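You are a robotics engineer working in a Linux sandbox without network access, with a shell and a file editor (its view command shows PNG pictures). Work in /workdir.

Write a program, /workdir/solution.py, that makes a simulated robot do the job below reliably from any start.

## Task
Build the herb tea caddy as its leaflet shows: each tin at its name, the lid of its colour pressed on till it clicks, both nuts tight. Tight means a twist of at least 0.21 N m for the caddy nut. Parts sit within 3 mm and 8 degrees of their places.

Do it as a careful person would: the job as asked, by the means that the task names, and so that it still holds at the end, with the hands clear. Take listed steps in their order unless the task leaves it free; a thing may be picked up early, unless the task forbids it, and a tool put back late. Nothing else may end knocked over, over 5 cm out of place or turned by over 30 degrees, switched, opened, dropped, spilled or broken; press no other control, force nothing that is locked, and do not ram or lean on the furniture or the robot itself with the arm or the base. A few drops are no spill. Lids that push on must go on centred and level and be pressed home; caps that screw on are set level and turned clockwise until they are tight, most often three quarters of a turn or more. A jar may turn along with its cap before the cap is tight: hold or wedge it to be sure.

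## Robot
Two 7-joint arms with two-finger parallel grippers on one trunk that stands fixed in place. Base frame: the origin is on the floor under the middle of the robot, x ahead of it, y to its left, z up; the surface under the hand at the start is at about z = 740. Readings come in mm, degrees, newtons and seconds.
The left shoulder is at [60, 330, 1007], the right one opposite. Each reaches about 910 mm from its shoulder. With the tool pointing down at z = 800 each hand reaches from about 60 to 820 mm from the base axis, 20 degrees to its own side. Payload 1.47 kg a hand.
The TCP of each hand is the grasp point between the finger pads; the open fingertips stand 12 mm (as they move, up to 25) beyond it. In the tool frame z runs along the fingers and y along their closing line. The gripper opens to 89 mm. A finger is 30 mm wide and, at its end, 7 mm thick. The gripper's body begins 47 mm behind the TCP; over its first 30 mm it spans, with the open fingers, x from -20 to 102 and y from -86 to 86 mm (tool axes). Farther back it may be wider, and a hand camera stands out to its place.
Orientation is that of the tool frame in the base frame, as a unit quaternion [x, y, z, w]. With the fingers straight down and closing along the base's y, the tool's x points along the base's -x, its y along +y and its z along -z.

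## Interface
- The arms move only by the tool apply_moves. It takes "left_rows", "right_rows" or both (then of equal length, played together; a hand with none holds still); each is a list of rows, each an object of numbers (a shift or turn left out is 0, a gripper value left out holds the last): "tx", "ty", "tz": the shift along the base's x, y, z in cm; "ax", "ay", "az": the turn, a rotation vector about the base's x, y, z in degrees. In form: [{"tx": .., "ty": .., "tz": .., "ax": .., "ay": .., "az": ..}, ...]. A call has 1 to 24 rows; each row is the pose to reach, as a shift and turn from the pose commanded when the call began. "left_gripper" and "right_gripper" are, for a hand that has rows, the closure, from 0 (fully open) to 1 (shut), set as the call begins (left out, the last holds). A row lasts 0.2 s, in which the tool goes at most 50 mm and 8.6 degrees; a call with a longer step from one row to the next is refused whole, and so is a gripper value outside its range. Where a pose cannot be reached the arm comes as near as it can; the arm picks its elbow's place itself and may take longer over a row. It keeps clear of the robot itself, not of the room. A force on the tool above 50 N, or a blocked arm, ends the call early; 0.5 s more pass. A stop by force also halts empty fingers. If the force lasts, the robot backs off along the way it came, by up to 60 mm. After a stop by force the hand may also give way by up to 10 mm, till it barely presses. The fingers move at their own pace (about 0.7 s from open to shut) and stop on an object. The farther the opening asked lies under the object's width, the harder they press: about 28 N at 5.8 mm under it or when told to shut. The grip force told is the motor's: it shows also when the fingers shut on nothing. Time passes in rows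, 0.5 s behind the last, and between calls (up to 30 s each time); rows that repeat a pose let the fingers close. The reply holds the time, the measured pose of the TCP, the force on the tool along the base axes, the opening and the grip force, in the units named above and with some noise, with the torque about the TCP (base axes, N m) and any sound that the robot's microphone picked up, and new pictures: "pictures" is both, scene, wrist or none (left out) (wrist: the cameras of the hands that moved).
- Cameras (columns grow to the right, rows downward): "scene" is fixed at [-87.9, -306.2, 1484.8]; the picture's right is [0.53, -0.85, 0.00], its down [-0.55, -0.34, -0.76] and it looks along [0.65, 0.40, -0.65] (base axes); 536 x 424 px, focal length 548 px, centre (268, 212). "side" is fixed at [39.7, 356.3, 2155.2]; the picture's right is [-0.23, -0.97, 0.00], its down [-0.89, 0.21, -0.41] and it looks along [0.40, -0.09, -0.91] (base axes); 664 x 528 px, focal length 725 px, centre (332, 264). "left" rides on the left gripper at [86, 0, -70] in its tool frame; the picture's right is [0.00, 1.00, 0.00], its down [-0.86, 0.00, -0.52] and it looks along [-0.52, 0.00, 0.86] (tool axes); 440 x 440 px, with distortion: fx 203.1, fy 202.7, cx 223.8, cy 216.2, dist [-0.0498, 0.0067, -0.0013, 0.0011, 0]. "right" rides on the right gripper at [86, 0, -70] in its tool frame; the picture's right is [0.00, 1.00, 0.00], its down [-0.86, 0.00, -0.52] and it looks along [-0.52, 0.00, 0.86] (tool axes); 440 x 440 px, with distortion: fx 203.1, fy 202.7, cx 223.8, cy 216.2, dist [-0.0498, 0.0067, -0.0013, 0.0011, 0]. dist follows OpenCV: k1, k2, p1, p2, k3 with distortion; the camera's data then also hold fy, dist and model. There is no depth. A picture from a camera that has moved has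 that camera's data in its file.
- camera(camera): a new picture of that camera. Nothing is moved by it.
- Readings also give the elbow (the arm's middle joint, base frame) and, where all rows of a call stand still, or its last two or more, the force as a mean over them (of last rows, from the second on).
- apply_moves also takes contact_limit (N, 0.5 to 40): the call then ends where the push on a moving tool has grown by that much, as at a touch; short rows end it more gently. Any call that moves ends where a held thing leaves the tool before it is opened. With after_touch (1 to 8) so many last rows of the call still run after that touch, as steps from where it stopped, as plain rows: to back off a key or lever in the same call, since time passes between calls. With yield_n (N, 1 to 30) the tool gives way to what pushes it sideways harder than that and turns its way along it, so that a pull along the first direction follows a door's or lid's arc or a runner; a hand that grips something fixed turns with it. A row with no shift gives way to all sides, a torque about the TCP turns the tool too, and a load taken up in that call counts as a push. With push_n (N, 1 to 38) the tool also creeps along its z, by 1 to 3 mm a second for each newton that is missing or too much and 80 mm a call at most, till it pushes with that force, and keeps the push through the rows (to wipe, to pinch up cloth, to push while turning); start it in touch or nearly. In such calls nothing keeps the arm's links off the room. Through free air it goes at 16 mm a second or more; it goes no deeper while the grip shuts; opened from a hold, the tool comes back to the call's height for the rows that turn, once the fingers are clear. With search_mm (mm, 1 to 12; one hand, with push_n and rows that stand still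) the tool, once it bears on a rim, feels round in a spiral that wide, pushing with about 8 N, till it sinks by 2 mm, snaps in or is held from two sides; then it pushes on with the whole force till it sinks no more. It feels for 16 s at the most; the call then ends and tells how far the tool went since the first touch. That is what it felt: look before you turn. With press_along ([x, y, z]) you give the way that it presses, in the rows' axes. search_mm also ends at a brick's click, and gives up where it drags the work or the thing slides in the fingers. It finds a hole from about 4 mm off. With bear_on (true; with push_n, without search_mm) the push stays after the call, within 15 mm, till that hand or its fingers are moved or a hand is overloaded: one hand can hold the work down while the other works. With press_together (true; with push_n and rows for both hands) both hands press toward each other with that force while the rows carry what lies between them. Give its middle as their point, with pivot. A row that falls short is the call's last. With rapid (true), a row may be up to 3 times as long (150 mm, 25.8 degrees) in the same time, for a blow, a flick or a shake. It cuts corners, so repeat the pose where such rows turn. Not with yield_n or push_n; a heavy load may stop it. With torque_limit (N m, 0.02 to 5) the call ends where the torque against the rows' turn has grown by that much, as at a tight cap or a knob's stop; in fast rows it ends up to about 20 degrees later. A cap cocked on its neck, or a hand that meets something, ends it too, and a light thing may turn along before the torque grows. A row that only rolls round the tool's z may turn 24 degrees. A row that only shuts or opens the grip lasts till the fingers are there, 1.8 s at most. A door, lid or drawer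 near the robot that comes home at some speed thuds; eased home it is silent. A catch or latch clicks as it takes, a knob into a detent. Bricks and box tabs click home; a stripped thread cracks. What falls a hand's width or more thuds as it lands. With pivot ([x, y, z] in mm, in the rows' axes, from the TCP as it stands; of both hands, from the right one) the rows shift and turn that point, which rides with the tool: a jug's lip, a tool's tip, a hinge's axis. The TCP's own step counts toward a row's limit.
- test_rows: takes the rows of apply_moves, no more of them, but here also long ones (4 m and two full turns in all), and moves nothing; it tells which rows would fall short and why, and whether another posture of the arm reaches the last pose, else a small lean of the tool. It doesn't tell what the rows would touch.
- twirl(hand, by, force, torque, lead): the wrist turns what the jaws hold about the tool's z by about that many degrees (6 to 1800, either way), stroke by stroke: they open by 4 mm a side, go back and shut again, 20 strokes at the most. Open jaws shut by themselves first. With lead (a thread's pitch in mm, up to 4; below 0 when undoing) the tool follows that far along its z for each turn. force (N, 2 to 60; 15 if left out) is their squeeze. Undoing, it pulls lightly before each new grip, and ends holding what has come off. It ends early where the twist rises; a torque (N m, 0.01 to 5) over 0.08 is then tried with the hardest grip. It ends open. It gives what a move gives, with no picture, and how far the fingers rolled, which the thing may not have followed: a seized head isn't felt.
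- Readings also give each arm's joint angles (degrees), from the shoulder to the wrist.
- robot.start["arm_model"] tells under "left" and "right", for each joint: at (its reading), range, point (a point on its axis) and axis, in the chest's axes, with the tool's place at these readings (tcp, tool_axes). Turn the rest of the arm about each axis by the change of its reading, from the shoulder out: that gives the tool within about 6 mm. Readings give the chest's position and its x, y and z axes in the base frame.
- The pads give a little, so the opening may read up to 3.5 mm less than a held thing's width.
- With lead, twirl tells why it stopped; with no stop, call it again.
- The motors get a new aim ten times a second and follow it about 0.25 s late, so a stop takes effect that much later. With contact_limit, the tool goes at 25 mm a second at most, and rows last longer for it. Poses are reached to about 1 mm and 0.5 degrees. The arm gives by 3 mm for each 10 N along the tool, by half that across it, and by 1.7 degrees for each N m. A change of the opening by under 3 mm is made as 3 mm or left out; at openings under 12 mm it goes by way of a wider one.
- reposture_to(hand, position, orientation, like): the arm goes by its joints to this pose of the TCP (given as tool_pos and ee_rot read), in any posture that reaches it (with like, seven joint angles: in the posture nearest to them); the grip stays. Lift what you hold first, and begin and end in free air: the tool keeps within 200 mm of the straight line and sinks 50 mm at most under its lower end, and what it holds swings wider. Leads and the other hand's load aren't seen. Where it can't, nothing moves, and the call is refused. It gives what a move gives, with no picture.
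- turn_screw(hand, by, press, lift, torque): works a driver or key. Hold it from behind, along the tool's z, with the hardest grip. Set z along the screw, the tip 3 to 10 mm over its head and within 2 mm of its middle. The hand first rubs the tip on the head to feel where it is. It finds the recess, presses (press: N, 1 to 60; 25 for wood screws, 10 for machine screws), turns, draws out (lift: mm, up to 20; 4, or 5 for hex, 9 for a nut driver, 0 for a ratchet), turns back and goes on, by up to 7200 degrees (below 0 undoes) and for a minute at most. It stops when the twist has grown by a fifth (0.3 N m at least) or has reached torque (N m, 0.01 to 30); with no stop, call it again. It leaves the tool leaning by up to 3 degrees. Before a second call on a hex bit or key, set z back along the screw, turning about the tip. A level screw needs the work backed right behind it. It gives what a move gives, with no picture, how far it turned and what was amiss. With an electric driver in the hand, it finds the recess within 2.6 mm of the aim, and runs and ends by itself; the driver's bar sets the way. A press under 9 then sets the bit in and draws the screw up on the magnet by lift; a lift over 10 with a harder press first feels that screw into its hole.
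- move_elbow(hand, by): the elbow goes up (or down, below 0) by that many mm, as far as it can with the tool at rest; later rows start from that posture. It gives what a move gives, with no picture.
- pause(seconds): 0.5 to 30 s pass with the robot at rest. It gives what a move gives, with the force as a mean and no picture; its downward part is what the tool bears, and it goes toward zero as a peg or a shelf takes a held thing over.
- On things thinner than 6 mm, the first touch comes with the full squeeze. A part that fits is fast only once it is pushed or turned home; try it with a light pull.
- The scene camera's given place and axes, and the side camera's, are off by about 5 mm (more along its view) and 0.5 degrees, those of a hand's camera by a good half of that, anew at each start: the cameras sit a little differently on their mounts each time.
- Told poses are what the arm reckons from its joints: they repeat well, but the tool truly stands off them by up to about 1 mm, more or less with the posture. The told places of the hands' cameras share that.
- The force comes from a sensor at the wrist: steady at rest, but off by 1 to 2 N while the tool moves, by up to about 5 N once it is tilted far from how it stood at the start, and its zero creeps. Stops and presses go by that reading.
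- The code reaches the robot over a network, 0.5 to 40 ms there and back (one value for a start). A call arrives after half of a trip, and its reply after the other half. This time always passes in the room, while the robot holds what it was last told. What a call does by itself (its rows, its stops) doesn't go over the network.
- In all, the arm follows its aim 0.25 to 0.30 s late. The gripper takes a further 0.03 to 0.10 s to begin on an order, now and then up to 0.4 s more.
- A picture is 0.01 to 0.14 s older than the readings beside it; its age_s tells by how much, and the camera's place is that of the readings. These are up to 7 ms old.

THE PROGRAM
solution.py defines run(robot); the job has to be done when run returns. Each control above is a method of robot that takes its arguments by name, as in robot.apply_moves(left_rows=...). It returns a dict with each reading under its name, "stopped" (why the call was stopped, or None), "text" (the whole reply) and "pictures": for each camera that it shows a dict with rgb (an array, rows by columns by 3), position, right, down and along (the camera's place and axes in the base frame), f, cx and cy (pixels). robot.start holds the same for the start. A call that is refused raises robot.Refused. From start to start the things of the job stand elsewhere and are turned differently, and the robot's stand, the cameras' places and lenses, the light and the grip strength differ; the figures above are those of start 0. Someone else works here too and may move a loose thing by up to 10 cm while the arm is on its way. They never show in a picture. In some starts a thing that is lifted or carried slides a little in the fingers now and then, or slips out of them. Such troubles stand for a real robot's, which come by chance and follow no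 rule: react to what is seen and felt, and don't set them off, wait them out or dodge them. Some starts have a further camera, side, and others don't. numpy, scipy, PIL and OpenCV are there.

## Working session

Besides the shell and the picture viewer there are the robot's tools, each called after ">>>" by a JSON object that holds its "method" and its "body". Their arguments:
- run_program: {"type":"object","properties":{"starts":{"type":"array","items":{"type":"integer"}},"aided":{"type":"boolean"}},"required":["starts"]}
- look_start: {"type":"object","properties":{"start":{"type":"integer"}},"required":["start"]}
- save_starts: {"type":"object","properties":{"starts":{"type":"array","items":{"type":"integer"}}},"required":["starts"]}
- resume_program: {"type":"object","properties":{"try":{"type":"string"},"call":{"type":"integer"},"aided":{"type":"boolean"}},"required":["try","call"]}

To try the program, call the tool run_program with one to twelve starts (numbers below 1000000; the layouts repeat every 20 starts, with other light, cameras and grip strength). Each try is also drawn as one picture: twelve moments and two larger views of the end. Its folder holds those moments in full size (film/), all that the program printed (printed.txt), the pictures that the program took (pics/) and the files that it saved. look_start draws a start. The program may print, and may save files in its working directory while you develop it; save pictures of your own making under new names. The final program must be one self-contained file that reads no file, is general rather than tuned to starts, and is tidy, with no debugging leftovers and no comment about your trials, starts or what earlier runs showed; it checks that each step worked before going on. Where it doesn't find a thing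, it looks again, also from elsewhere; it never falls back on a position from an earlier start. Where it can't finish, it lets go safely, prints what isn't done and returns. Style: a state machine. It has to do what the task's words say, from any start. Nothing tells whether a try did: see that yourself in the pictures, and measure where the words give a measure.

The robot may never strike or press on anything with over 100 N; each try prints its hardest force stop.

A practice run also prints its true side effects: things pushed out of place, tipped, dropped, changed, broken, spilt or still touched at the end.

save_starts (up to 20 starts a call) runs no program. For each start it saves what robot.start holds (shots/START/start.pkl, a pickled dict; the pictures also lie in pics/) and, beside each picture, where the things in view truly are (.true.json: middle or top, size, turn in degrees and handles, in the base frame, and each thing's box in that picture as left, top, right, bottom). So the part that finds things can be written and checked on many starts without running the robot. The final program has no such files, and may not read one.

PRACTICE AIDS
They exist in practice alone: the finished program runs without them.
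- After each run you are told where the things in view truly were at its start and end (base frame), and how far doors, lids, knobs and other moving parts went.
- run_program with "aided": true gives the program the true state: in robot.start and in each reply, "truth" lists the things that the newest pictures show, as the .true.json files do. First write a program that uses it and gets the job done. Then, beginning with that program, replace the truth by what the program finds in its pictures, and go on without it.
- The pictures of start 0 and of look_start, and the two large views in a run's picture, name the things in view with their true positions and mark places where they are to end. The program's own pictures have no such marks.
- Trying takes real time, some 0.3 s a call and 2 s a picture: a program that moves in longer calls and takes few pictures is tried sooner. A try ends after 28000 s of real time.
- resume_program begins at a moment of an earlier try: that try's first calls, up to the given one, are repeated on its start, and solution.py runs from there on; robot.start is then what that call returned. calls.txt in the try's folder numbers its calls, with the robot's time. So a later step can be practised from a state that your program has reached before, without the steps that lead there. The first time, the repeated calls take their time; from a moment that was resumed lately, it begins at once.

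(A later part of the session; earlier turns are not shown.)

```bash
cd /workdir; W=190 ./lg 029_start60 'PICK: long' 32; echo; grep -h -B8 "refused" runs/029_start74/printed.txt | cut -c1-220 | head -12
```

```text
PICK: long divider  (t 90)
#36 l n4  -> [546.1 521.8 832.2|90.6/0.2] F[0.1, 0.4, 0.2] T0.00 g28.1/0 
#37 l n11 {cl4} -> [547.2 521.8 791.9|90.6/0.1] F[0.1, 0.5, 0.2] T0.00 g28.1/0 
refit long divider v16(16) ok e0.64 c0.85 d[0.4 0.  0.3] r[ 0.1  0.2 -0.1] -> [546.8 522.4 785.5|90.8/0.1]
true long divider d[-0.2 -0.6  0.2] tilt0(0) yaw-0.2 
refit long divider v16(1) ok e0.80 c0.82 d[ 0.3 -0.8 -0. ] r[-0.  -0.   0.2] -> [547.1 521.6 785.5|91.0/0.1]
true long divider d[ 0.1 -1.4  0.2] tilt0(0) yaw-0.0 
#39 l n2 {gr1.0} -> [547.0 521.8 791.8|90.6/0.2] F[0.1, 0.6, 0.3] T0.00 g8.0/28 
#40 l n7  -> [546.6 522.1 861.8|90.6/0.2] F[-0.1, 0.6, -0.3] T0.00 g8.0/28 
AIM: long divider  (t 97)
#41 l n16  -> [547.3 482.0 888.2|80.6/0.2] F[-0.1, 0.6, 0.2] T-0.01 g0.0/22 heard: thud|row 4 the held thing left the tool; the commanded pose is now the measured one
!!TROUBLE the long divider left the fingers
long divider: the long divider left the fingers
RECOVER: long divider  (t 99)
#42 l n2 {gr0.91} -> [547.6 481.7 888.5|80.6/0.2] F[-0.1, 0.6, 0.1] T0.00 g8.0/0 
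#43 l n2  -> [547.6 481.7 888.5|80.6/0.2] F[-0.1, 0.6, 0.2] T-0.01 g8.0/0 
SEARCH: long divider  (t 101)
#44 l n22 {gr0.0} -> [546.9 482.1 969.1|-72.2/0.3] F[0.0, 0.4, 0.1] T0.00 g88.8/0 
#45 l n4 {gr0.0} -> [547.3 481.7 979.8|-92.5/0.3] F[0.0, 0.6, 0.1] T-0.01 g88.8/0 
#47 l n17 {gr0.0} -> [547.4 481.6 979.9|17.4/0.1] F[0.0, 0.6, 0.1] T-0.01 g88.8/0 
#49 l n17 {gr0.0} -> [547.5 481.3 979.9|127.2/0.3] F[-0.1, 0.5, -0.3] T0.00 g88.8/0 
refit box v19(3) ok e0.87 c0.60 d[-0.1  0.2 -0. ] r[ 0. -0. -0.] -> [554.1 237.9 789.3|18.2/0.1]
true box d[0.1 0.9 0.3] yaw0.2
find long divider e0.58 c0.76 [542.4 522.7 760.1|91.8/89.9] 2s
LOCATE: long divider  (t 115)
!!TROUBLE there is no way to take the long divider
long divider: there is no way to take the long divider
RECOVER: long divider  (t 115)
#51 l n2  -> [547.5 481.4 979.9|127.1/0.3] F[-0.2, 0.6, -0.3] T0.00 g88.8/0 
CHOOSE: long divider  (t 118)
LOCATE: long divider  (t 118)
!!TROUBLE there is no way to take the long divider

        true yellow tin d[-0.8  0.7  2.1] tilt1(0) yaw0.0 
    refit yellow tin v51(1) ok e0.39 c0.88 d[-1.  -3.8 -0. ] r[-0.   0.  11.7] -> [859.7 -135.4 802.1|7.8/1.1]
        true yellow tin d[-1.9 -3.2  2.1] tilt1(0) yaw0.0 MISS
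    plan yellow tin right tool [851.4 -136.4 787.1|7.6/31.0] tw174 slack19 pitch32 gap66 spot [662.6 84.8 800.0|-145.4/0.0] 0.3s
      #177 r n6 {'right_gripper': 0.26} -> [815.5 -142.0 846.5|7.8/30.9] F[-0.2, -0.1, -0.3] T0.01 g65.7/0 
    refit yellow tin v52(1) ok e0.39 c0.85 d[-1.3  4.5 -0. ] r[ -0.    0.  -11.3] -> [858.4 -130.9 802.1|-3.5/1.1]
        true yellow tin d[-3.1  1.3  2.1] tilt1(0) yaw0.0 MISS
  PICK: yellow tin  (call 178, pic 52, clock 351, cpu 97)
  !!TROUBLE apply_moves was refused: row 1 steps farther than a row can; nothing moved
yellow tin: apply_moves was refused: row 1 steps farther than a row can; nothing moved
--
  CHOOSE: second nut  (call 774, pic 144, clock 1406, cpu 125)
```

```bash
cd /workdir && W=170 ./lg 029_start62 'LOCATE: purple lid' 110 | grep -v "^#.*push_n" | head -75
```

```text
LOCATE: purple lid  (t 967)
plan purple lid left tool [593.1 -196.8 776.7|-44.5/8.8] tw180 slack7 pitch8 gap69 spot None 0.2s
#526 l n11 {gr0.22} -> [586.2 -189.1 845.9|-44.4/8.9] F[0.3, -0.1, -0.1] T0.01 g69.3/0 
refit purple lid v134(15) ok e0.89 c0.97 d[-0.1  0.2  0.4] r[ 0.7  0.8 -0. ] -> [594.9 -198.7 763.5|0.4/0.8]
true purple lid d[1.8 1.3 0.5] tilt1(0) yaw0.0 
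refit purple lid v134(1) ok e0.87 c0.98 d[-0.1  0.3  0. ] r[ 0.  0. -1.] -> [594.7 -198.4 763.5|-0.6/0.8]
true purple lid d[1.6 1.5 0.5] tilt1(0) yaw0.0 
PICK: purple lid  (t 971)
#528 l n4  -> [590.5 -192.2 816.7|-45.5/7.9] F[0.3, 0.0, -0.4] T0.01 g69.3/0 
#529 l n11 {cl4} -> [592.5 -196.5 777.1|-45.5/7.9] F[0.2, 0.1, -0.5] T0.01 g69.3/0 
refit purple lid v135(16) ok e0.65 c0.88 d[-0.  -0.2  0.5] r[ 0.1  0.6 -0. ] -> [594.7 -198.6 764.1|-0.6/1.3]
true purple lid d[1.5 1.4 1.1] tilt1(0) yaw0.0 
refit purple lid v135(1) ok e0.82 c0.90 d[-0.6  0.   0. ] r[ 0.   0.  -1.1] -> [594.1 -198.6 764.1|-1.7/1.3]
true purple lid d[1.  1.4 1.1] tilt1(0) yaw0.0 
#531 l n2 {gr1.0} -> [592.5 -196.4 777.3|-45.5/7.9] F[0.3, 0.1, -0.4] T0.01 g48.6/28 
#532 l n7  -> [592.8 -196.4 847.6|-45.5/7.6] F[0.2, 0.2, -0.4] T0.01 g48.6/28 
AIM: purple lid  (t 978)
#533 l n15  -> [634.2 88.4 867.5|22.0/8.5] F[0.2, 0.0, -0.4] T0.00 g48.6/28 
refit purple lid v136(1) ok e0.80 c0.89 d[-0.1  0.   0.4] r[ 0.  -0.4  0. ] -> [636.7 89.4 854.1|-158.0/0.5]
true purple lid d[-0.4  1.4  0.1] tilt-0(1) yaw0.0 
refit box v136(1) ok e0.88 c0.88 d[-0.2 -0.4  0. ] r[-0.   0.   0.1] -> [624.5 116.4 790.2|21.9/0.2]
true box d[0.5 1.4 1.2] yaw-0.1
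refit purple tin v136(1) ok e0.73 c0.00 d[-0.1 -0.  -0. ] r[-0.   0.  -0.2] -> [637.2 88.7 813.2|21.7/0.2]
true purple tin d[2.2 1.8 1.2] tilt-180(180) yaw0.0 MISS
INSERT: purple lid  (t 982)
#535 l n4  -> [634.6 87.4 855.0|21.8/9.0] F[0.5, 0.0, -0.5] T0.01 g48.6/28 
#536 l n13 {cl2.5} -> [634.3 87.9 840.2|21.9/9.0] F[0.3, 0.0, -0.1] T0.01 g48.6/28 row 10 TOUCH
!!TROUBLE it does not go in
purple lid: it does not go in
RECOVER: purple lid  (t 999)
#544 l n2  -> [636.5 88.7 857.1|21.8/9.0] F[0.1, 0.2, -0.7] T0.00 g48.6/27 
AIM: purple lid  (t 1000)
#545 l n6  -> [634.9 87.9 867.7|21.9/9.0] F[0.1, 0.0, -0.2] T0.01 g48.6/28 
refit purple lid v137(1) ok e0.80 c0.89 d[ 0.3 -0.  -0.2] r[ 0.  -4.1  0. ] -> [637.8 89.1 854.7|-158.1/4.2]
true purple lid d[0.3 0.9 0.7] tilt0(4) yaw0.0 
refit box v137(1) ok e0.88 c0.88 d[ 0.3 -0.1  0. ] r[-0.   0.  -0.1] -> [624.7 116.3 790.2|21.9/0.2]
true box d[0.7 1.3 1.2] yaw-0.1
refit purple tin v137(1) ok e0.70 c0.00 d[ 2.2  0.8 -0. ] r[-0.   0.  -0.2] -> [639.6 89.4 813.2|21.4/0.2]
true purple tin d[2.7 1.4 1.2] tilt-180(180) yaw0.0 MISS
#547 l n6  -> [636.4 88.3 867.2|21.9/12.7] F[0.5, 0.2, -0.4] T0.01 g48.6/28 
refit purple lid v138(1) ok e0.83 c0.88 d[ 0.5 -0.  -0.4] r[ 0.  -0.7  0. ] -> [640.4 89.9 854.9|-158.1/1.1]
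true purple lid d[0.3 0.9 0.9] tilt0(1) yaw0.0 
refit box v138(1) ok e0.89 c0.88 d[-0.1  0.1 -0. ] r[-0.  0.  0.] -> [624.7 116.3 790.2|21.9/0.2]
true box d[0.7 1.3 1.2] yaw-0.1
refit purple tin v138(1) ok e0.69 c0.00 d[ 0.1 -0.1 -0. ] r[-0.  0.  0.] -> [639.6 89.3 813.2|21.4/0.2]
true purple tin d[2.7 1.4 1.2] tilt-180(180) yaw0.0 MISS
INSERT: purple lid  (t 1004)
#549 l n4  -> [635.3 87.8 854.1|22.0/13.4] F[0.3, 0.1, -0.5] T0.01 g48.6/28 
#550 l n13 {cl2.5} -> [635.7 88.0 839.7|22.0/13.4] F[0.5, 0.2, 0.1] T0.01 g48.6/28 row 10 TOUCH
!!TROUBLE it does not go in
purple lid: it does not go in
RECOVER: purple lid  (t 1022)
#558 l n2  -> [637.6 88.8 855.9|22.0/13.5] F[0.2, 0.0, -0.3] T0.01 g48.6/28 
AIM: purple lid  (t 1022)
#559 l n6  -> [635.7 87.4 866.7|22.0/13.4] F[0.3, 0.0, -0.4] T0.01 g48.6/27 
refit purple lid v139(1) ok e0.79 c0.87 d[ 0.6  0.  -0.3] r[ 0.  -3.5  0. ] -> [640.3 89.3 854.9|-158.1/4.0]
true purple lid d[-0.1  1.1  0.9] tilt-1(5) yaw0.0 
refit box v139(1) ok e0.89 c0.89 d[-0.3 -0.1 -0. ] r[-0.  0. -0.] -> [624.4 116.3 790.2|21.9/0.2]
true box d[0.4 1.3 1.2] yaw-0.1
refit purple tin v139(1) ok e0.74 c0.00 d[ 1.3  0.3 -0. ] r[-0.   0.  -0.1] -> [640.6 89.6 813.2|21.3/0.2]
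true purple tin d[1.7 1.6 1.2] tilt-180(180) yaw0.0 MISS
INSERT: purple lid  (t 1024)
#561 l n4  -> [634.9 87.5 853.9|21.9/17.4] F[0.5, 0.3, -0.4] T-0.01 g48.6/27 
#562 l n14 {cl2.5} -> [635.6 86.6 838.1|21.8/17.3] F[0.4, 0.1, -0.6] T0.01 g48.6/27 row 11 TOUCH
!!TROUBLE it does not go in
purple lid: it does not go in
RECOVER: purple lid  (t 1042)
#570 l n2  -> [637.7 88.4 854.8|21.8/17.5] F[0.6, 0.1, -0.4] T0.00 g48.6/27 
AIM: purple lid  (t 1043)
#571 l n6  -> [635.7 87.7 866.1|21.9/17.1] F[0.6, 0.3, -0.5] T-0.01 g48.6/28 
refit purple lid v140(1) ok e0.70 c0.87 d[ 0.8 -0.  -1.4] r[ 0.  -2.6  0. ] -> [641.3 90.0 856.2|-158.1/2.9]
true purple lid d[-0.   0.9  2.2] tilt-7(10) yaw0.0 MISS
refit box v140(1) ok e0.89 c0.89 d[-0.1  0.1 -0. ] r[-0.  0. -0.] -> [624.2 116.4 790.2|21.8/0.2]
true box d[0.2 1.4 1.2] yaw-0.2
refit purple tin v140(1) ok e0.40 c0.00 d[-2.9 -0.5  0. ] r[0. 0. 0.] -> [637.6 89.2 813.2|21.3/0.2]
```

```bash
cd /workdir && W=170 ./lg 029_start62 'LOCATE: purple tin' 130 | grep -v "^#.*push_n" | grep -v "true box\|refit box" | head -100
```

```text
LOCATE: purple tin  (t 551)
plan purple tin right tool [684.1 -223.9 796.9|3.8/0.2] tw174 slack87 pitch0 gap66 spot [509.4 -26.3 800.0|-145.9/0.0] 1.0s
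#290 l n18  -> [299.4 520.3 1060.8|38.3/0.3] F[0.0, -0.3, -0.2] T0.03 g88.9/0 
#291 r n15 {gr0.26} -> [683.8 -223.8 866.5|3.8/0.3] F[-0.1, 0.1, 0.1] T0.01 g65.5/0 
refit purple tin v81(15) ok e0.76 c0.75 d[-0.1 -0.3 -0.1] r[-0.1  0.  16.2] -> [684.0 -224.2 809.6|20.0/0.3]
true purple tin d[2.2 0.8 0.6] tilt0(0) yaw0.0 
refit purple tin v81(1) ok e0.78 c0.78 d[-0.2 -0.2 -0. ] r[ 0.  0. -0.] -> [683.8 -224.4 809.6|20.0/0.3]
true purple tin d[1.9 0.6 0.6] tilt0(0) yaw0.0 
plan purple tin right tool [683.8 -224.4 796.8|5.0/0.3] tw175 slack87 pitch0 gap66 spot [509.4 -26.3 800.0|-145.9/0.0] 1.0s
#293 r n2 {gr0.26} -> [683.8 -223.9 866.5|5.0/0.3] F[0.0, 0.1, 0.4] T0.01 g65.5/0 
refit purple tin v82(16) ok e0.76 c0.74 d[ 0.2  0.1 -0.1] r[-0.1  0.  16.8] -> [684.0 -224.2 809.6|36.8/0.3]
true purple tin d[2.1 0.7 0.6] tilt0(0) yaw0.0 
refit purple tin v82(1) ok e0.75 c0.75 d[-0.2 -0.1 -0. ] r[ 0.   0.  -0.2] -> [683.8 -224.3 809.6|36.7/0.3]
true purple tin d[1.9 0.6 0.6] tilt0(0) yaw0.0 
plan purple tin right tool [683.9 -224.4 796.8|6.7/0.3] tw177 slack87 pitch0 gap66 spot [509.4 -26.3 800.0|-145.9/0.0] 0.9s
#295 r n2 {gr0.26} -> [684.1 -224.7 866.7|6.7/0.3] F[0.1, 0.0, 0.5] T0.01 g65.1/0 
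refit purple tin v83(17) ok e0.75 c0.72 d[0.1 0.1 0. ] r[-0.1  0.1 18.2] -> [683.9 -224.2 809.6|54.9/0.2]
true purple tin d[2.  0.7 0.6] tilt0(0) yaw0.0 
refit purple tin v83(1) ok e0.76 c0.74 d[-0.3 -0.1 -0. ] r[-0.   0.  -0.1] -> [683.7 -224.4 809.6|54.7/0.2]
true purple tin d[1.8 0.5 0.6] tilt0(0) yaw0.0 
PICK: purple tin  (t 565)
#297 r n4  -> [683.5 -224.6 836.8|25.0/0.3] F[-0.2, -0.2, 0.3] T0.01 g65.5/0 
#298 r n11 {cl4} -> [683.8 -224.1 796.7|24.8/0.3] F[-0.2, -0.3, 0.4] T0.01 g65.1/0 
refit purple tin v84(18) ok e0.60 c0.73 d[ 0.2  0.1 -0. ] r[-0.   0.2  3.3] -> [683.9 -224.2 809.6|58.1/0.2]
true purple tin d[1.9 0.7 0.6] tilt0(0) yaw0.0 
refit purple tin v84(1) ok e0.64 c0.76 d[-0.8 -0.5 -0. ] r[ 0.   0.  -0.1] -> [683.1 -224.7 809.6|58.0/0.2]
true purple tin d[1.1 0.2 0.6] tilt0(0) yaw0.0 
#300 r n2 {gr1.0} -> [683.7 -224.2 796.8|24.8/0.3] F[0.1, -0.3, 0.4] T0.01 g45.5/28 
#301 r n7  -> [683.6 -224.2 866.6|24.8/0.3] F[-0.2, 0.2, 0.0] T0.01 g45.5/27 
AIM: purple tin  (t 573)
#302 r n12  -> [509.9 -25.4 856.7|34.0/0.2] F[-0.2, -0.2, 0.1] T0.02 g45.5/27 
refit purple tin v85(1) ok e0.65 c0.70 d[-0.2  0.   0.2] r[ 0.   0.3 -0. ] -> [509.0 -26.0 869.4|-146.0/0.3]
true purple tin d[0.1 0.1 0.4] tilt0(0) yaw0.0 
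SET_DOWN: purple tin  (t 576)
#304 r n3  -> [510.3 -26.2 811.6|34.0/0.2] F[-0.2, 0.3, -0.1] T0.01 g45.5/28 
#305 r n15 {cl3} -> [510.8 -25.5 787.8|34.0/0.2] F[-0.3, 0.0, 0.8] T0.01 g45.5/27 row 13 TOUCH
#306 r n2 {gr0.26} -> [510.3 -25.9 787.8|34.0/0.1] F[-0.1, 0.1, 0.2] T0.01 g66.5/0 
#307 r n7  -> [511.0 -25.9 858.3|34.0/0.0] F[-0.1, -0.1, 0.3] T0.01 g66.5/0 
refit purple tin v86(1) ok e0.77 c0.74 d[ 0.9  0.6 -0. ] r[ 0.  0. -0.] -> [510.3 -25.6 800.0|-145.9/0.0]
true purple tin d[ 1.3  0.4 -0. ] tilt0(0) yaw0.0 
LOCATE: purple tin  (t 583)
plan purple tin left tool [510.3 -25.6 804.2|-40.9/0.0] tw177 slack144 pitch0 gap66 spot None 0.2s
#309 r n18  -> [299.2 -520.6 1059.4|-38.2/0.3] F[0.0, 0.1, 0.4] T0.02 g66.5/0 
#310 l n17 {gr0.26} -> [510.3 -25.9 874.4|-40.9/0.3] F[0.0, -0.1, 0.2] T0.02 g66.1/0 
refit purple tin v87(1) ok e0.82 c0.80 d[-0.4  1.3 -0. ] r[ 0. -0. -0.] -> [509.9 -24.3 800.0|-146.0/0.0]
true purple tin d[ 0.9  1.7 -0. ] tilt0(0) yaw0.0 
PICK: purple tin  (t 592)
#312 l n4  -> [510.2 -24.1 844.4|-40.9/0.3] F[0.0, -0.1, -0.4] T0.01 g66.1/0 
#313 l n11 {cl4} -> [510.2 -24.2 803.6|-40.9/0.3] F[-0.1, -0.3, -0.1] T0.02 g66.1/0 
refit purple tin v88(1) ok e0.81 c0.86 d[-1.1 -0.1  0. ] r[0. 0. 0.] -> [508.7 -24.4 800.0|-146.0/0.0]
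true purple tin d[-0.3  1.6  0. ] tilt0(0) yaw0.0 
#315 l n1 {cl4} -> [509.6 -24.8 803.9|-40.9/0.3] F[0.0, -0.2, -0.1] T0.02 g66.1/0 
#316 l n2 {gr1.0} -> [509.6 -24.8 804.0|-40.9/0.3] F[0.0, -0.2, -0.1] T0.02 g45.8/28 
#317 l n7  -> [509.5 -23.9 873.7|-40.9/0.3] F[-0.2, 0.1, -0.2] T0.02 g0.0/7 row 7 the held thing left the tool; the commanded pose is now the measured one
!!TROUBLE the purple tin left the fingers
purple tin: the purple tin left the fingers
RECOVER: purple tin  (t 600)
#318 l n2  -> [509.4 -24.3 873.5|-40.9/0.3] F[-0.2, 0.0, -0.3] T0.01 g0.0/23 
SEARCH: purple tin  (t 601)
#319 l n17  -> [299.9 519.9 1059.7|38.4/0.1] F[0.0, -0.2, 0.0] T0.03 g0.0/22 
#320 r n15 {gr0.0} -> [508.6 -23.1 979.4|-75.8/0.2] F[-0.1, -0.2, 0.8] T0.00 g88.9/0 
#322 r n17 {gr0.0} -> [508.8 -23.6 979.9|34.7/0.2] F[0.0, 0.2, 0.6] T0.01 g88.9/0 
#324 r n17 {gr0.0} -> [508.7 -23.2 980.1|144.4/0.1] F[0.0, 0.2, 0.3] T0.01 g88.9/0 
find purple tin e0.53 c0.61 [471.1 -35.8 758.8|-161.4/90.0] 2s
LOCATE: purple tin  (t 617)
plan purple tin left tool [455.8 -41.4 768.6|-159.8/50.0] tw63 slack57 pitch40 gap66 spot [509.4 225.7 800.0|-118.1/0.0] 8.0s
#326 r n22  -> [332.9 -440.9 1047.4|-4.5/0.2] F[0.0, 0.1, 0.5] T0.01 g88.9/0 
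#327 r n6  -> [299.5 -520.5 1059.8|-38.4/0.3] F[-0.1, 0.0, 0.6] T0.01 g88.9/0 
#328 l n22 {gr0.26} -> [440.2 150.8 930.3|-102.9/33.8] F[-0.4, -0.6, -0.4] T0.00 g66.1/0 
#329 l n12 {gr0.26} -> [505.6 -22.7 814.0|-159.6/50.2] F[-0.9, -1.0, -0.5] T-0.06 g66.1/0 
refit purple tin v92(4) ok e0.46 c0.54 d[ 0.2  0.7 -0.6] r[-0.1  0.2  0.8] -> [471.3 -35.1 758.2|-158.3/89.8]
true purple tin d[ 6.3  2.2 -4.6] tilt-0(90) yaw0.0 MISS
refit purple tin v92(1) ok e0.46 c0.54 d[-0.   0.5  0. ] r[-0.   0.   0.6] -> [471.3 -34.6 758.2|-157.7/89.8]
true purple tin d[ 6.4  2.4 -4.6] tilt-0(90) yaw0.0 MISS
PICK: purple tin  (t 643)
#331 l n4  -> [484.6 -29.2 793.7|-158.6/50.2] F[-0.9, -1.0, -0.4] T-0.04 g66.1/0 
#332 l n11 {cl4} -> [456.2 -40.6 767.7|-158.6/50.1] F[-1.0, -1.1, -0.5] T-0.05 g66.1/0 
refit purple tin v93(5) FAIL e0.24 c0.41 d[0. 0. 0.] r[0. 0. 0.] -> [471.3 -34.6 758.2|-157.7/89.8]
true purple tin d[ 6.4  2.4 -4.6] tilt-0(90) yaw0.0 MISS
refit purple tin v93(1) ok e0.43 c0.54 d[-4.9 -2.7  0. ] r[-0.   0.  -0.7] -> [466.4 -37.3 758.2|-158.4/89.8]
true purple tin d[ 1.4  0.1 -4.6] tilt-0(90) yaw0.0 MISS
#334 l n3 {cl4} -> [451.2 -43.1 768.5|-158.6/50.2] F[-1.0, -1.0, -0.7] T-0.05 g66.1/0 
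#335 l n2 {gr1.0} -> [451.4 -42.9 768.6|-158.0/50.2] F[-0.9, -1.4, -0.6] T-0.08 g45.1/28 
#336 l n7  -> [451.1 -42.9 838.1|-158.0/50.2] F[-1.2, -1.2, -1.1] T-0.06 g45.1/28 
AIM: purple tin  (t 652)
#337 l n22  -> [490.5 129.1 885.0|-28.7/42.3] F[-0.4, -0.7, -1.1] T0.01 g45.1/28 
#338 l n15  -> [514.1 235.0 853.5|62.1/39.8] F[-0.6, -0.5, -1.2] T0.04 g45.1/28 
refit purple tin v94(1) ok e0.42 c0.36 d[ 1.9 -0.  -4. ] r[ 0.   0.4 -0. ] -> [511.2 229.4 871.7|-118.1/0.6]
true purple tin d[0.2 0.7 1.7] tilt-179(180) yaw0.0 MISS
SET_DOWN: purple tin  (t 661)
#340 l n3  -> [512.1 230.7 806.1|61.7/40.4] F[-0.4, -0.5, -1.5] T0.02 g45.1/28 
#341 l n15 {cl3} -> [512.6 231.4 784.2|61.8/40.4] F[-0.1, -0.8, -0.9] T0.02 g45.1/28 row 11 TOUCH
#342 l n2 {gr0.26} -> [512.6 231.4 784.2|61.8/40.4] F[-0.4, -0.7, -1.0] T0.03 g66.5/0 
#343 l n7  -> [534.1 271.9 837.9|61.8/40.4] F[-0.2, -0.6, -0.9] T0.01 g66.5/0 
refit purple tin v95(1) ok e0.45 c0.55 d[-1.5 -2.8  0. ] r[-0. -0. -0.] -> [507.9 223.0 800.0|-118.1/0.0]
true purple tin d[-2.1 -2.   0. ] tilt-180(180) yaw0.0 MISS
LOCATE: purple tin  (t 668)
plan purple tin left tool [507.9 223.0 804.2|-13.1/0.0] tw180 slack257 pitch0 gap66 spot None 0.2s
#345 l n16 {gr0.26} -> [508.0 222.6 874.7|-13.1/0.1] F[-0.1, -0.3, -0.2] T0.01 g66.5/0 
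refit purple tin v96(1) ok e0.53 c0.51 d[-0.9  5.3  0. ] r[ 0. -0.  0.] -> [507.0 228.3 800.0|-118.1/0.0]
```

```bash
cd /workdir && wc -l src/*.py && cat src/p1_base.py src/p2_shapes.py
```

```text
  121 src/p1_base.py
  288 src/p2_shapes.py
  362 src/p3_vision.py
  178 src/p4_motion.py
  348 src/p5_plan.py
  531 src/p6_job.py
 1828 total
import collections
import functools
import itertools
import math
import operator
from dataclasses import dataclass

import cv2
import numpy as np
from scipy.spatial.transform import Rotation

UP = np.array([0.0, 0.0, 1.0])
LEVEL = np.array([1.0, 1.0, 0.0])
FULL_GAP = 88.8
TABLE = 740.0
first_item = operator.itemgetter(0)


def unit(v):
    v = np.asarray(v, float)
    return v / np.maximum(np.linalg.norm(v, axis=-1, keepdims=True), 1e-9)


def norm(v):
    return float(np.linalg.norm(v))


def rot(vector):
    """Rotation matrix of a rotation vector in degrees."""
    return cv2.Rodrigues(np.radians(np.asarray(vector, float)))[0]


def rotvec(matrix):
    return Rotation.from_matrix(matrix).as_rotvec(degrees=True)


def spin(degrees):
    return rot(UP * degrees)


def angle(a, b):
    return math.degrees(math.atan2(norm(cross(a, b)), np.dot(a, b)))


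def wrap(degrees, period=360.0):
    return (degrees + period / 2) % period - period / 2


def heading(v):
    return math.degrees(math.atan2(v[1], v[0]))


def cross(a, b):
    return np.array([a[1] * b[2] - a[2] * b[1], a[2] * b[0] - a[0] * b[2], a[0] * b[1] - a[1] * b[0]])


def swing(a, b):
    """The shortest rotation that takes direction a to direction b."""
    axis = cross(a, b)
    if norm(axis) < 1e-7:
        axis = cross(a, [1.0, 0.3, 0.1])
    return rot(axis / norm(axis) * angle(a, b))


class Pose:
    """A rigid frame: place p and axes R (as columns)."""

    def __init__(self, p=(0, 0, 0), R=None):
        self.p = np.array(p, float)
        self.R = np.eye(3) if R is None else np.array(R, float)

    def __matmul__(self, other):
        return Pose(self.p + self.R @ other.p, self.R @ other.R)

    def inverse(self):
        return Pose(-self.p @ self.R, self.R.T)

    def out(self, points):
        return np.asarray(points, float) @ self.R.T + self.p

    def into(self, points):
        return (np.asarray(points, float) - self.p) @ self.R

    def shifted(self, shift):
        return Pose(self.p + shift, self.R)

    def at_height(self, z):
        return Pose(self.p * LEVEL + UP * z, self.R)

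    def turned(self, matrix, about=None):
        about = self.p if about is None else about
        return Pose(about + matrix @ (self.p - about), matrix @ self.R)

    def toward(self, other, share):
        return self.turned(rot(rotvec(other.R @ self.R.T) * share)).shifted((other.p - self.p) * share)

    def apart(self, other):
        """The distance to the other pose, with each degree of turn counted as a millimetre."""
        return norm(self.p - other.p) + norm(rotvec(self.R @ other.R.T))

    @property
    def x(self):
        return self.R[:, 0]

    @property
    def y(self):
        return self.R[:, 1]

    @property
    def z(self):
        return self.R[:, 2]


def downward(yaw):
    """Tool axes with the fingers down and the camera looking toward the heading yaw."""
    return spin(yaw) @ np.diag([-1.0, 1.0, -1.0])


def tip_length(gap):
    """How far the fingertips stand beyond the TCP at this opening."""
    return math.sqrt(55.0 ** 2 - (35.5 - (FULL_GAP - gap) / 2) ** 2) - 30.0


# ---------------------------------------------------------------- shapes

class Solid:
    """A block given by its half sizes or, with round=True, a drum about its z."""

    def __init__(self, centre, half, round=False, turn=(0, 0, 0)):
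        self.pose = Pose(centre, rot(turn))
        self.half = np.array(half, float)
        self.round = round

    def distance(self, points):
        q = np.abs(self.pose.into(points))
        if self.round:
            q = np.stack([np.hypot(q[..., 0], q[..., 1]), q[..., 2]], -1) - self.half[1:]
        else:
            q = q - self.half
        return np.linalg.norm(np.maximum(q, 0), axis=-1) + np.minimum(q.max(-1), 0)

    def hides(self, eye, points, margin):
        """Whether the solid, grown by margin, lies between the eye and each point."""
        start = self.pose.into(eye)
        ray = self.pose.into(points) - start + 1e-9
        half = np.maximum(self.half + margin, 0.01)
        one, two = (-half - start) / ray, (half - start) / ray
        enter, leave = np.minimum(one, two).max(-1), np.maximum(one, two).min(-1)
        if self.round:
            a, b = (ray[:, :2] ** 2).sum(-1), ray[:, :2] @ start[:2]
            root = np.sqrt(np.maximum(b * b - a * (start[:2] @ start[:2] - half[0] ** 2), 0))
            enter, leave = np.maximum(enter, (-b - root) / a), np.minimum(leave, (-b + root) / a)
        return (enter < leave) & (enter < 1) & (leave > 0)

    def skin(self, spacing):
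        """Points spread over the surface."""
        steps = [np.linspace(-h, h, max(2, math.ceil(2 * h / spacing) + 1)) for h in self.half]
        grid = np.stack(np.meshgrid(*steps), -1).reshape(-1, 3)
        grid = grid[(np.abs(grid) > self.half - 1e-6).any(1)]
        if self.round:
            grid[:, :2] = unit(grid[:, :2]) * np.abs(grid[:, :2]).max(1, keepdims=True)
        return self.pose.out(grid)


def block(x, y, z):
    """A block from its three spans; a single number stands for a span about zero."""
    spans = np.array([(-s, s) if np.isscalar(s) else s for s in (x, y, z)], float)
    return Solid(spans.mean(1), np.abs(spans[:, 1] - spans[:, 0]) / 2)


def drum(radius, low, high, x=0.0):
    return Solid((x, 0, (low + high) / 2), (radius, radius, (high - low) / 2), round=True)


def line(a, b, spacing=5.0):
    """Edge marks along a line: rows of point, direction and whether it is a bright streak."""
    a, b = np.array(a, float), np.array(b, float)
    count = max(2, round(norm(b - a) / spacing))
    shares = (np.arange(count)[:, None] + 1) / (count + 1)
    return np.hstack([a + (b - a) * shares, np.tile(unit(b - a), (count, 1)), 0 * shares])


def ring(radius, z, count=32, x=0.0, streak=False):
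    a = np.arange(count) * 2 * math.pi / count
    cos, sin = np.cos(a), np.sin(a)
    return np.stack([x + radius * cos, radius * sin, z + 0 * a, -sin, cos, 0 * a, streak + 0 * a], 1)


def rectangle(x, y, z, spacing=5.0):
    corners = [(x[0], y[0], z), (x[1], y[0], z), (x[1], y[1], z), (x[0], y[1], z)]
    return np.vstack([line(corners[i - 1], corners[i], spacing) for i in range(4)])


SIGNS = (-1, 1)
UPRIGHT, ON_END, ON_SIDE = (0, 0, 0), (0, 90, 0), (90, 0, 0)


class Shape:
    """A kind of thing, with its origin in the middle of its top and its z up.

    solids give its bulk, marks its visible edges and paint its colours. rests lists the ways it
    may lie, each as a turn, the period of its looks about the vertical and how far it may lean.
    """

    def __init__(self, solids, marks=(), paint=(), rests=(), width=None):
        self.solids, self.paint, self.rests, self.width = solids, paint, rests, width
        self.marks = np.vstack([np.zeros((0, 7)), *marks])
        corners = np.vstack([s.skin(1000) for s in solids])
        self.radius = float(np.linalg.norm(corners, axis=1).max())
        self.skin = np.vstack([s.skin(max(6, self.radius / 12)) for s in solids])
        self.height = -float(corners[:, 2].min())
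        self.round = solids[0].round
        self.spots = [(colour, s.skin(max(5, s.half.max() / 5))) for colour, s in paint]

    def edges(self, eye):
        """The marks, and the outlines that its drums show to this eye."""
        found = [self.marks]
        for s in self.solids if self.round else ():
            radius, far = s.half[0], max(norm(eye[:2]), s.half[0] + 0.1)
            for sign in SIGNS:
                way = spin(heading(eye) + sign * math.degrees(math.acos(radius / far)))[:, 0]
                foot = s.pose.p + way * radius
                found.append(line(foot - UP * s.half[2], foot + UP * s.half[2], 4.0))
        return np.vstack(found)


CELLS = {"pink": (60, 30), "green": (0, 30), "yellow": (-60, 30),
         "orange": (60, -30), "purple": (0, -30), "blue": (-60, -30)}
BOX_DEPTH = 37.0
STUD_X, STUD_TOP = 122.3, 20.0
FOOT_TOP = 7.0


def box_shape():
    solids = [block(102, 74, (-49, -BOX_DEPTH))]
    marks, paint = [], [("wood", block(102, 74, (-20, 0)))]
    for s in SIGNS:
        lug = block((s * 102, s * 136), 17.5, (-16, 0))
        solids += [block(102, (s * 56, s * 74), (-49, 0)), block((s * 86, s * 102), 74, (-49, 0)),
                   lug, drum(3, 0, STUD_TOP, s * STUD_X)]
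        paint.append(("wood", lug))
        marks += [line((-102, s * 74, 0), (102, s * 74, 0), 7),
                  line((s * 136, -17.5, 0), (s * 136, 17.5, 0))]
        for t in SIGNS:
            marks += [line((s * 102, t * 20, 0), (s * 102, t * 74, 0)),
                      line((s * 86, t * 5, 0), (s * 86, t * 56, 0)),
                      line((s * 103, t * 17.5, 0), (s * 136, t * 17.5, 0))]
    for colour, (x, y) in CELLS.items():
        near, far = math.copysign(61, y), math.copysign(73, y)
        paint.append((colour, block((x - 24, x + 24), (near + y / 20, far - y / 20), (0, 1.2))))
        marks.append(line((x - 26, math.copysign(56, y), 0), (x + 26, math.copysign(56, y), 0)))
        if colour != "orange":
            marks.append(line((x - 26, near, 1.2), (x + 26, near, 1.2), 7))
            marks += [line((x + s * 26, near, 1.2), (x + s * 26, far, 1.2), 4) for s in SIGNS]
    return Shape(solids, marks, paint, [(UPRIGHT, 360, 0)])


def divider_shape(half, top_slots):
    body = block(half, 4, (-36.5, 0))
    cuts = [-half] + [x + s * 4.3 for x in top_slots for s in SIGNS] + [half]
    marks = [rectangle(span, (-4, 4), 0, 4) for span in zip(cuts[::2], cuts[1::2])]
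    for s in SIGNS:
        marks.append(line((-half, s * 4, -36.5), (half, s * 4, -36.5), 8))
        marks += [line((t * half, s * 4, -36.5), (t * half, s * 4, 0)) for t in SIGNS]
        marks += [line((x, s * 4, -18), (x, s * 4, 0)) for x in cuts[1:-1]]
        if not top_slots:
            marks += [line((t * 4.3, s * 4, -36.5), (t * 4.3, s * 4, -18)) for t in SIGNS]
    paint = [("pale", block(half, 4, (-2, 0))), ("pale", body)]
    return Shape([body], marks, paint, [(UPRIGHT, 180, 0), (ON_SIDE, 360, 0)], 8.0)


def tin_shape(colour):
    body, neck = drum(23, -60, -8), drum(21.4, -8, 0)
    marks = [ring(20.5, -0.3, 40, streak=True), ring(23, -60), ring(23, -8.5, 24)]
    paint = [(colour, body), ("tinted", drum(18, -1, 0))]
    shape = Shape([body, neck], marks, paint, [(UPRIGHT, 0, 15), (ON_END, 360, 0)], 45.8)
    lower = drum(23, -60, -36).skin(6)
    shape.spots = [(colour, lower[lower[:, 2] < -37]), shape.spots[1], ("plain", ring(21.5, -4)[:, :3])]
    return shape


def lid_shape(colour):
    body = drum(24.4, -14, 0)
    marks = [ring(24.0, -0.3, 48), ring(24.4, -14)]
    return Shape([body], marks, [(colour, body)], [(UPRIGHT, 0, 15)], 49.0)


def nut_shape():
    body = drum(13.8, -8.9, 0)
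    marks = [ring(13.9, 0, 40), ring(13.8, -8.9), ring(3.3, 0, 12)]
    return Shape([body, drum(8, -14, -8.9)], marks, [("brass", body)], [(UPRIGHT, 0, 0), (ON_END, 180, 0)], 27.3)


def handle_shape():
    grip, foot = block(66, 9, (-14, 0)), -76.0
    solids, marks = [grip], []
    for s in SIGNS:
        solids += [block((s * 100, s * 136), 16, (-82, foot)),
                   Solid((s * 85, 0, -39), (2, 8.6, 40), turn=(0, -s * 21.3, 0))]
        marks += [rectangle((s * 100, s * 136), (-16, 16), foot, 4),
                  ring(3.3, foot, 10, s * STUD_X),
                  line((s * 72, -8.6, -2), (s * 72, 8.6, -2), 4)]
        marks += [line((-64, s * 9, z), (64, s * 9, z), 7) for z in (-1.5, -12.5)]
        marks += [line((s * 101, t * 8.6, foot), (s * 72.5, t * 8.6, -3), 7) for t in SIGNS]
    return Shape(solids, marks, [("wood", grip)], [(UPRIGHT, 180, 0)], 18.0)


def leaflet_shape():
    """A card that leans back, toward its x. Its origin is the middle of its lower edge."""
    card = Pose(R=rot((0, 30, 0)))

    def patch(y, z, half):
        return Solid(card.out((0, y, z)), half, turn=(0, 30, 0))

    corners = card.out([(0, -212, 0), (0, 212, 0), (0, 212, 302), (0, -212, 302)])
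    pictures = [(152, 35, 28), (25, 40, 38), (-127, 40, 44)]
    pictures += [(y, 118, 32) for y in (152, 51, -51, -152)]
    solids = [Solid(card.out((2, 0, 151)), (2, 212, 151), turn=(0, 30, 0)),
              block((20, 150), 208, (-5, 20))]
    marks = [line(corners[i - 1], corners[i], 10) for i in range(4)]
    paint = [("tinted", patch(y, z, (6, half, 12))) for y, z, half in pictures]
    return Shape(solids, marks, paint, [((0, 0, -40), 80, 0)])


def mat_shape(x, y):
    body = block(x, y, (-9, 0))
    return Shape([body], [rectangle((-x, x), (-y, y), 0, 8)], [("mat", body)], [(UPRIGHT, 180, 0)])


def stands_shape(half):
    """The small blocks between which a divider stands at first."""
    solids = [block((x - 8, x + 8), 13, (-36.5, -23)) for x in (-0.64 * half, 0.64 * half)]
    return Shape(solids)


def gripper_solids(gap):
    """The hand in the tool's frame, from the fingertips to the wrist."""
    tip, side = tip_length(gap), gap / 2
    solids = []
    for s in SIGNS:
        solids += [block(15, (s * side, s * (side + 7)), (tip - 18, tip)),
                   block(15, (s * side, s * (side + 11)), (tip - 43, tip - 18)),
                   block(17, (s * side, s * (side + 24)), (tip - 62, tip - 43)),
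                   block(20, (s * 10, s * (side + 42)), (-85, min(-40, tip - 62)))]
    return solids + [block((-30, 22), 54, (-170, -47)), drum(52, -300, -170), block((22, 102), 22, (-112, -57))]


@functools.cache
def hand_shape(gap):
    return Shape(gripper_solids(gap))


def hand(tool, gap):
    return Thing("hand", hand_shape(round(gap)), tool)


class Thing:
    """A shape at a pose, with the views that have shown it there."""

    def __init__(self, name, shape, pose=None):
        self.name, self.shape, self.pose = name, shape, pose
        self.views = []
        self.skinned = (None, None, None)

    def at(self, pose):
        return Thing(self.name, self.shape, pose)

    def distance(self, points):
        local = self.pose.into(points)
        return np.min([s.distance(local) for s in self.shape.solids], axis=0)

    def hides(self, eye, points, margin):
        hidden = np.zeros(len(points), bool)
        rays, toward = unit(points - eye), self.pose.p - eye
        near = toward @ toward - (rays @ toward) ** 2 < (self.shape.radius + 5) ** 2
        if near.any():
            eye, local = self.pose.into(eye), self.pose.into(points[near])
            hidden[near] = np.any([s.hides(eye, local, margin) for s in self.shape.solids], axis=0)
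        return hidden

    def surface(self):
        """Points on its surface, and the lowest and highest corner of the box round them."""
        if self.skinned[0] is not self.pose:
            skin = self.pose.out(self.shape.skin)
            self.skinned = (self.pose, skin, np.array([skin.min(0), skin.max(0)]))
        return self.skinned[1:]

    def clearance(self, other, most):
        """The room between the two things, counted up to most."""
        for a, b in ((self, other), (other, self)):
            (skin, bounds), (low, high) = a.surface(), b.surface()[1]
            if (bounds[0] > high + most).any() or (bounds[1] < low - most).any():
                break
            near = skin[((skin > low - max(most, 0)) & (skin < high + max(most, 0))).all(1)]
            if len(near):
                most = min(most, b.distance(near).min())
        return most

    @property
    def bottom(self):
        return self.surface()[1][0, 2]

    @property
    def middle(self):
        return self.pose.p - self.pose.z * self.shape.height / 2

    @property
    def tilt(self):
        return angle(self.pose.z, UP)
```

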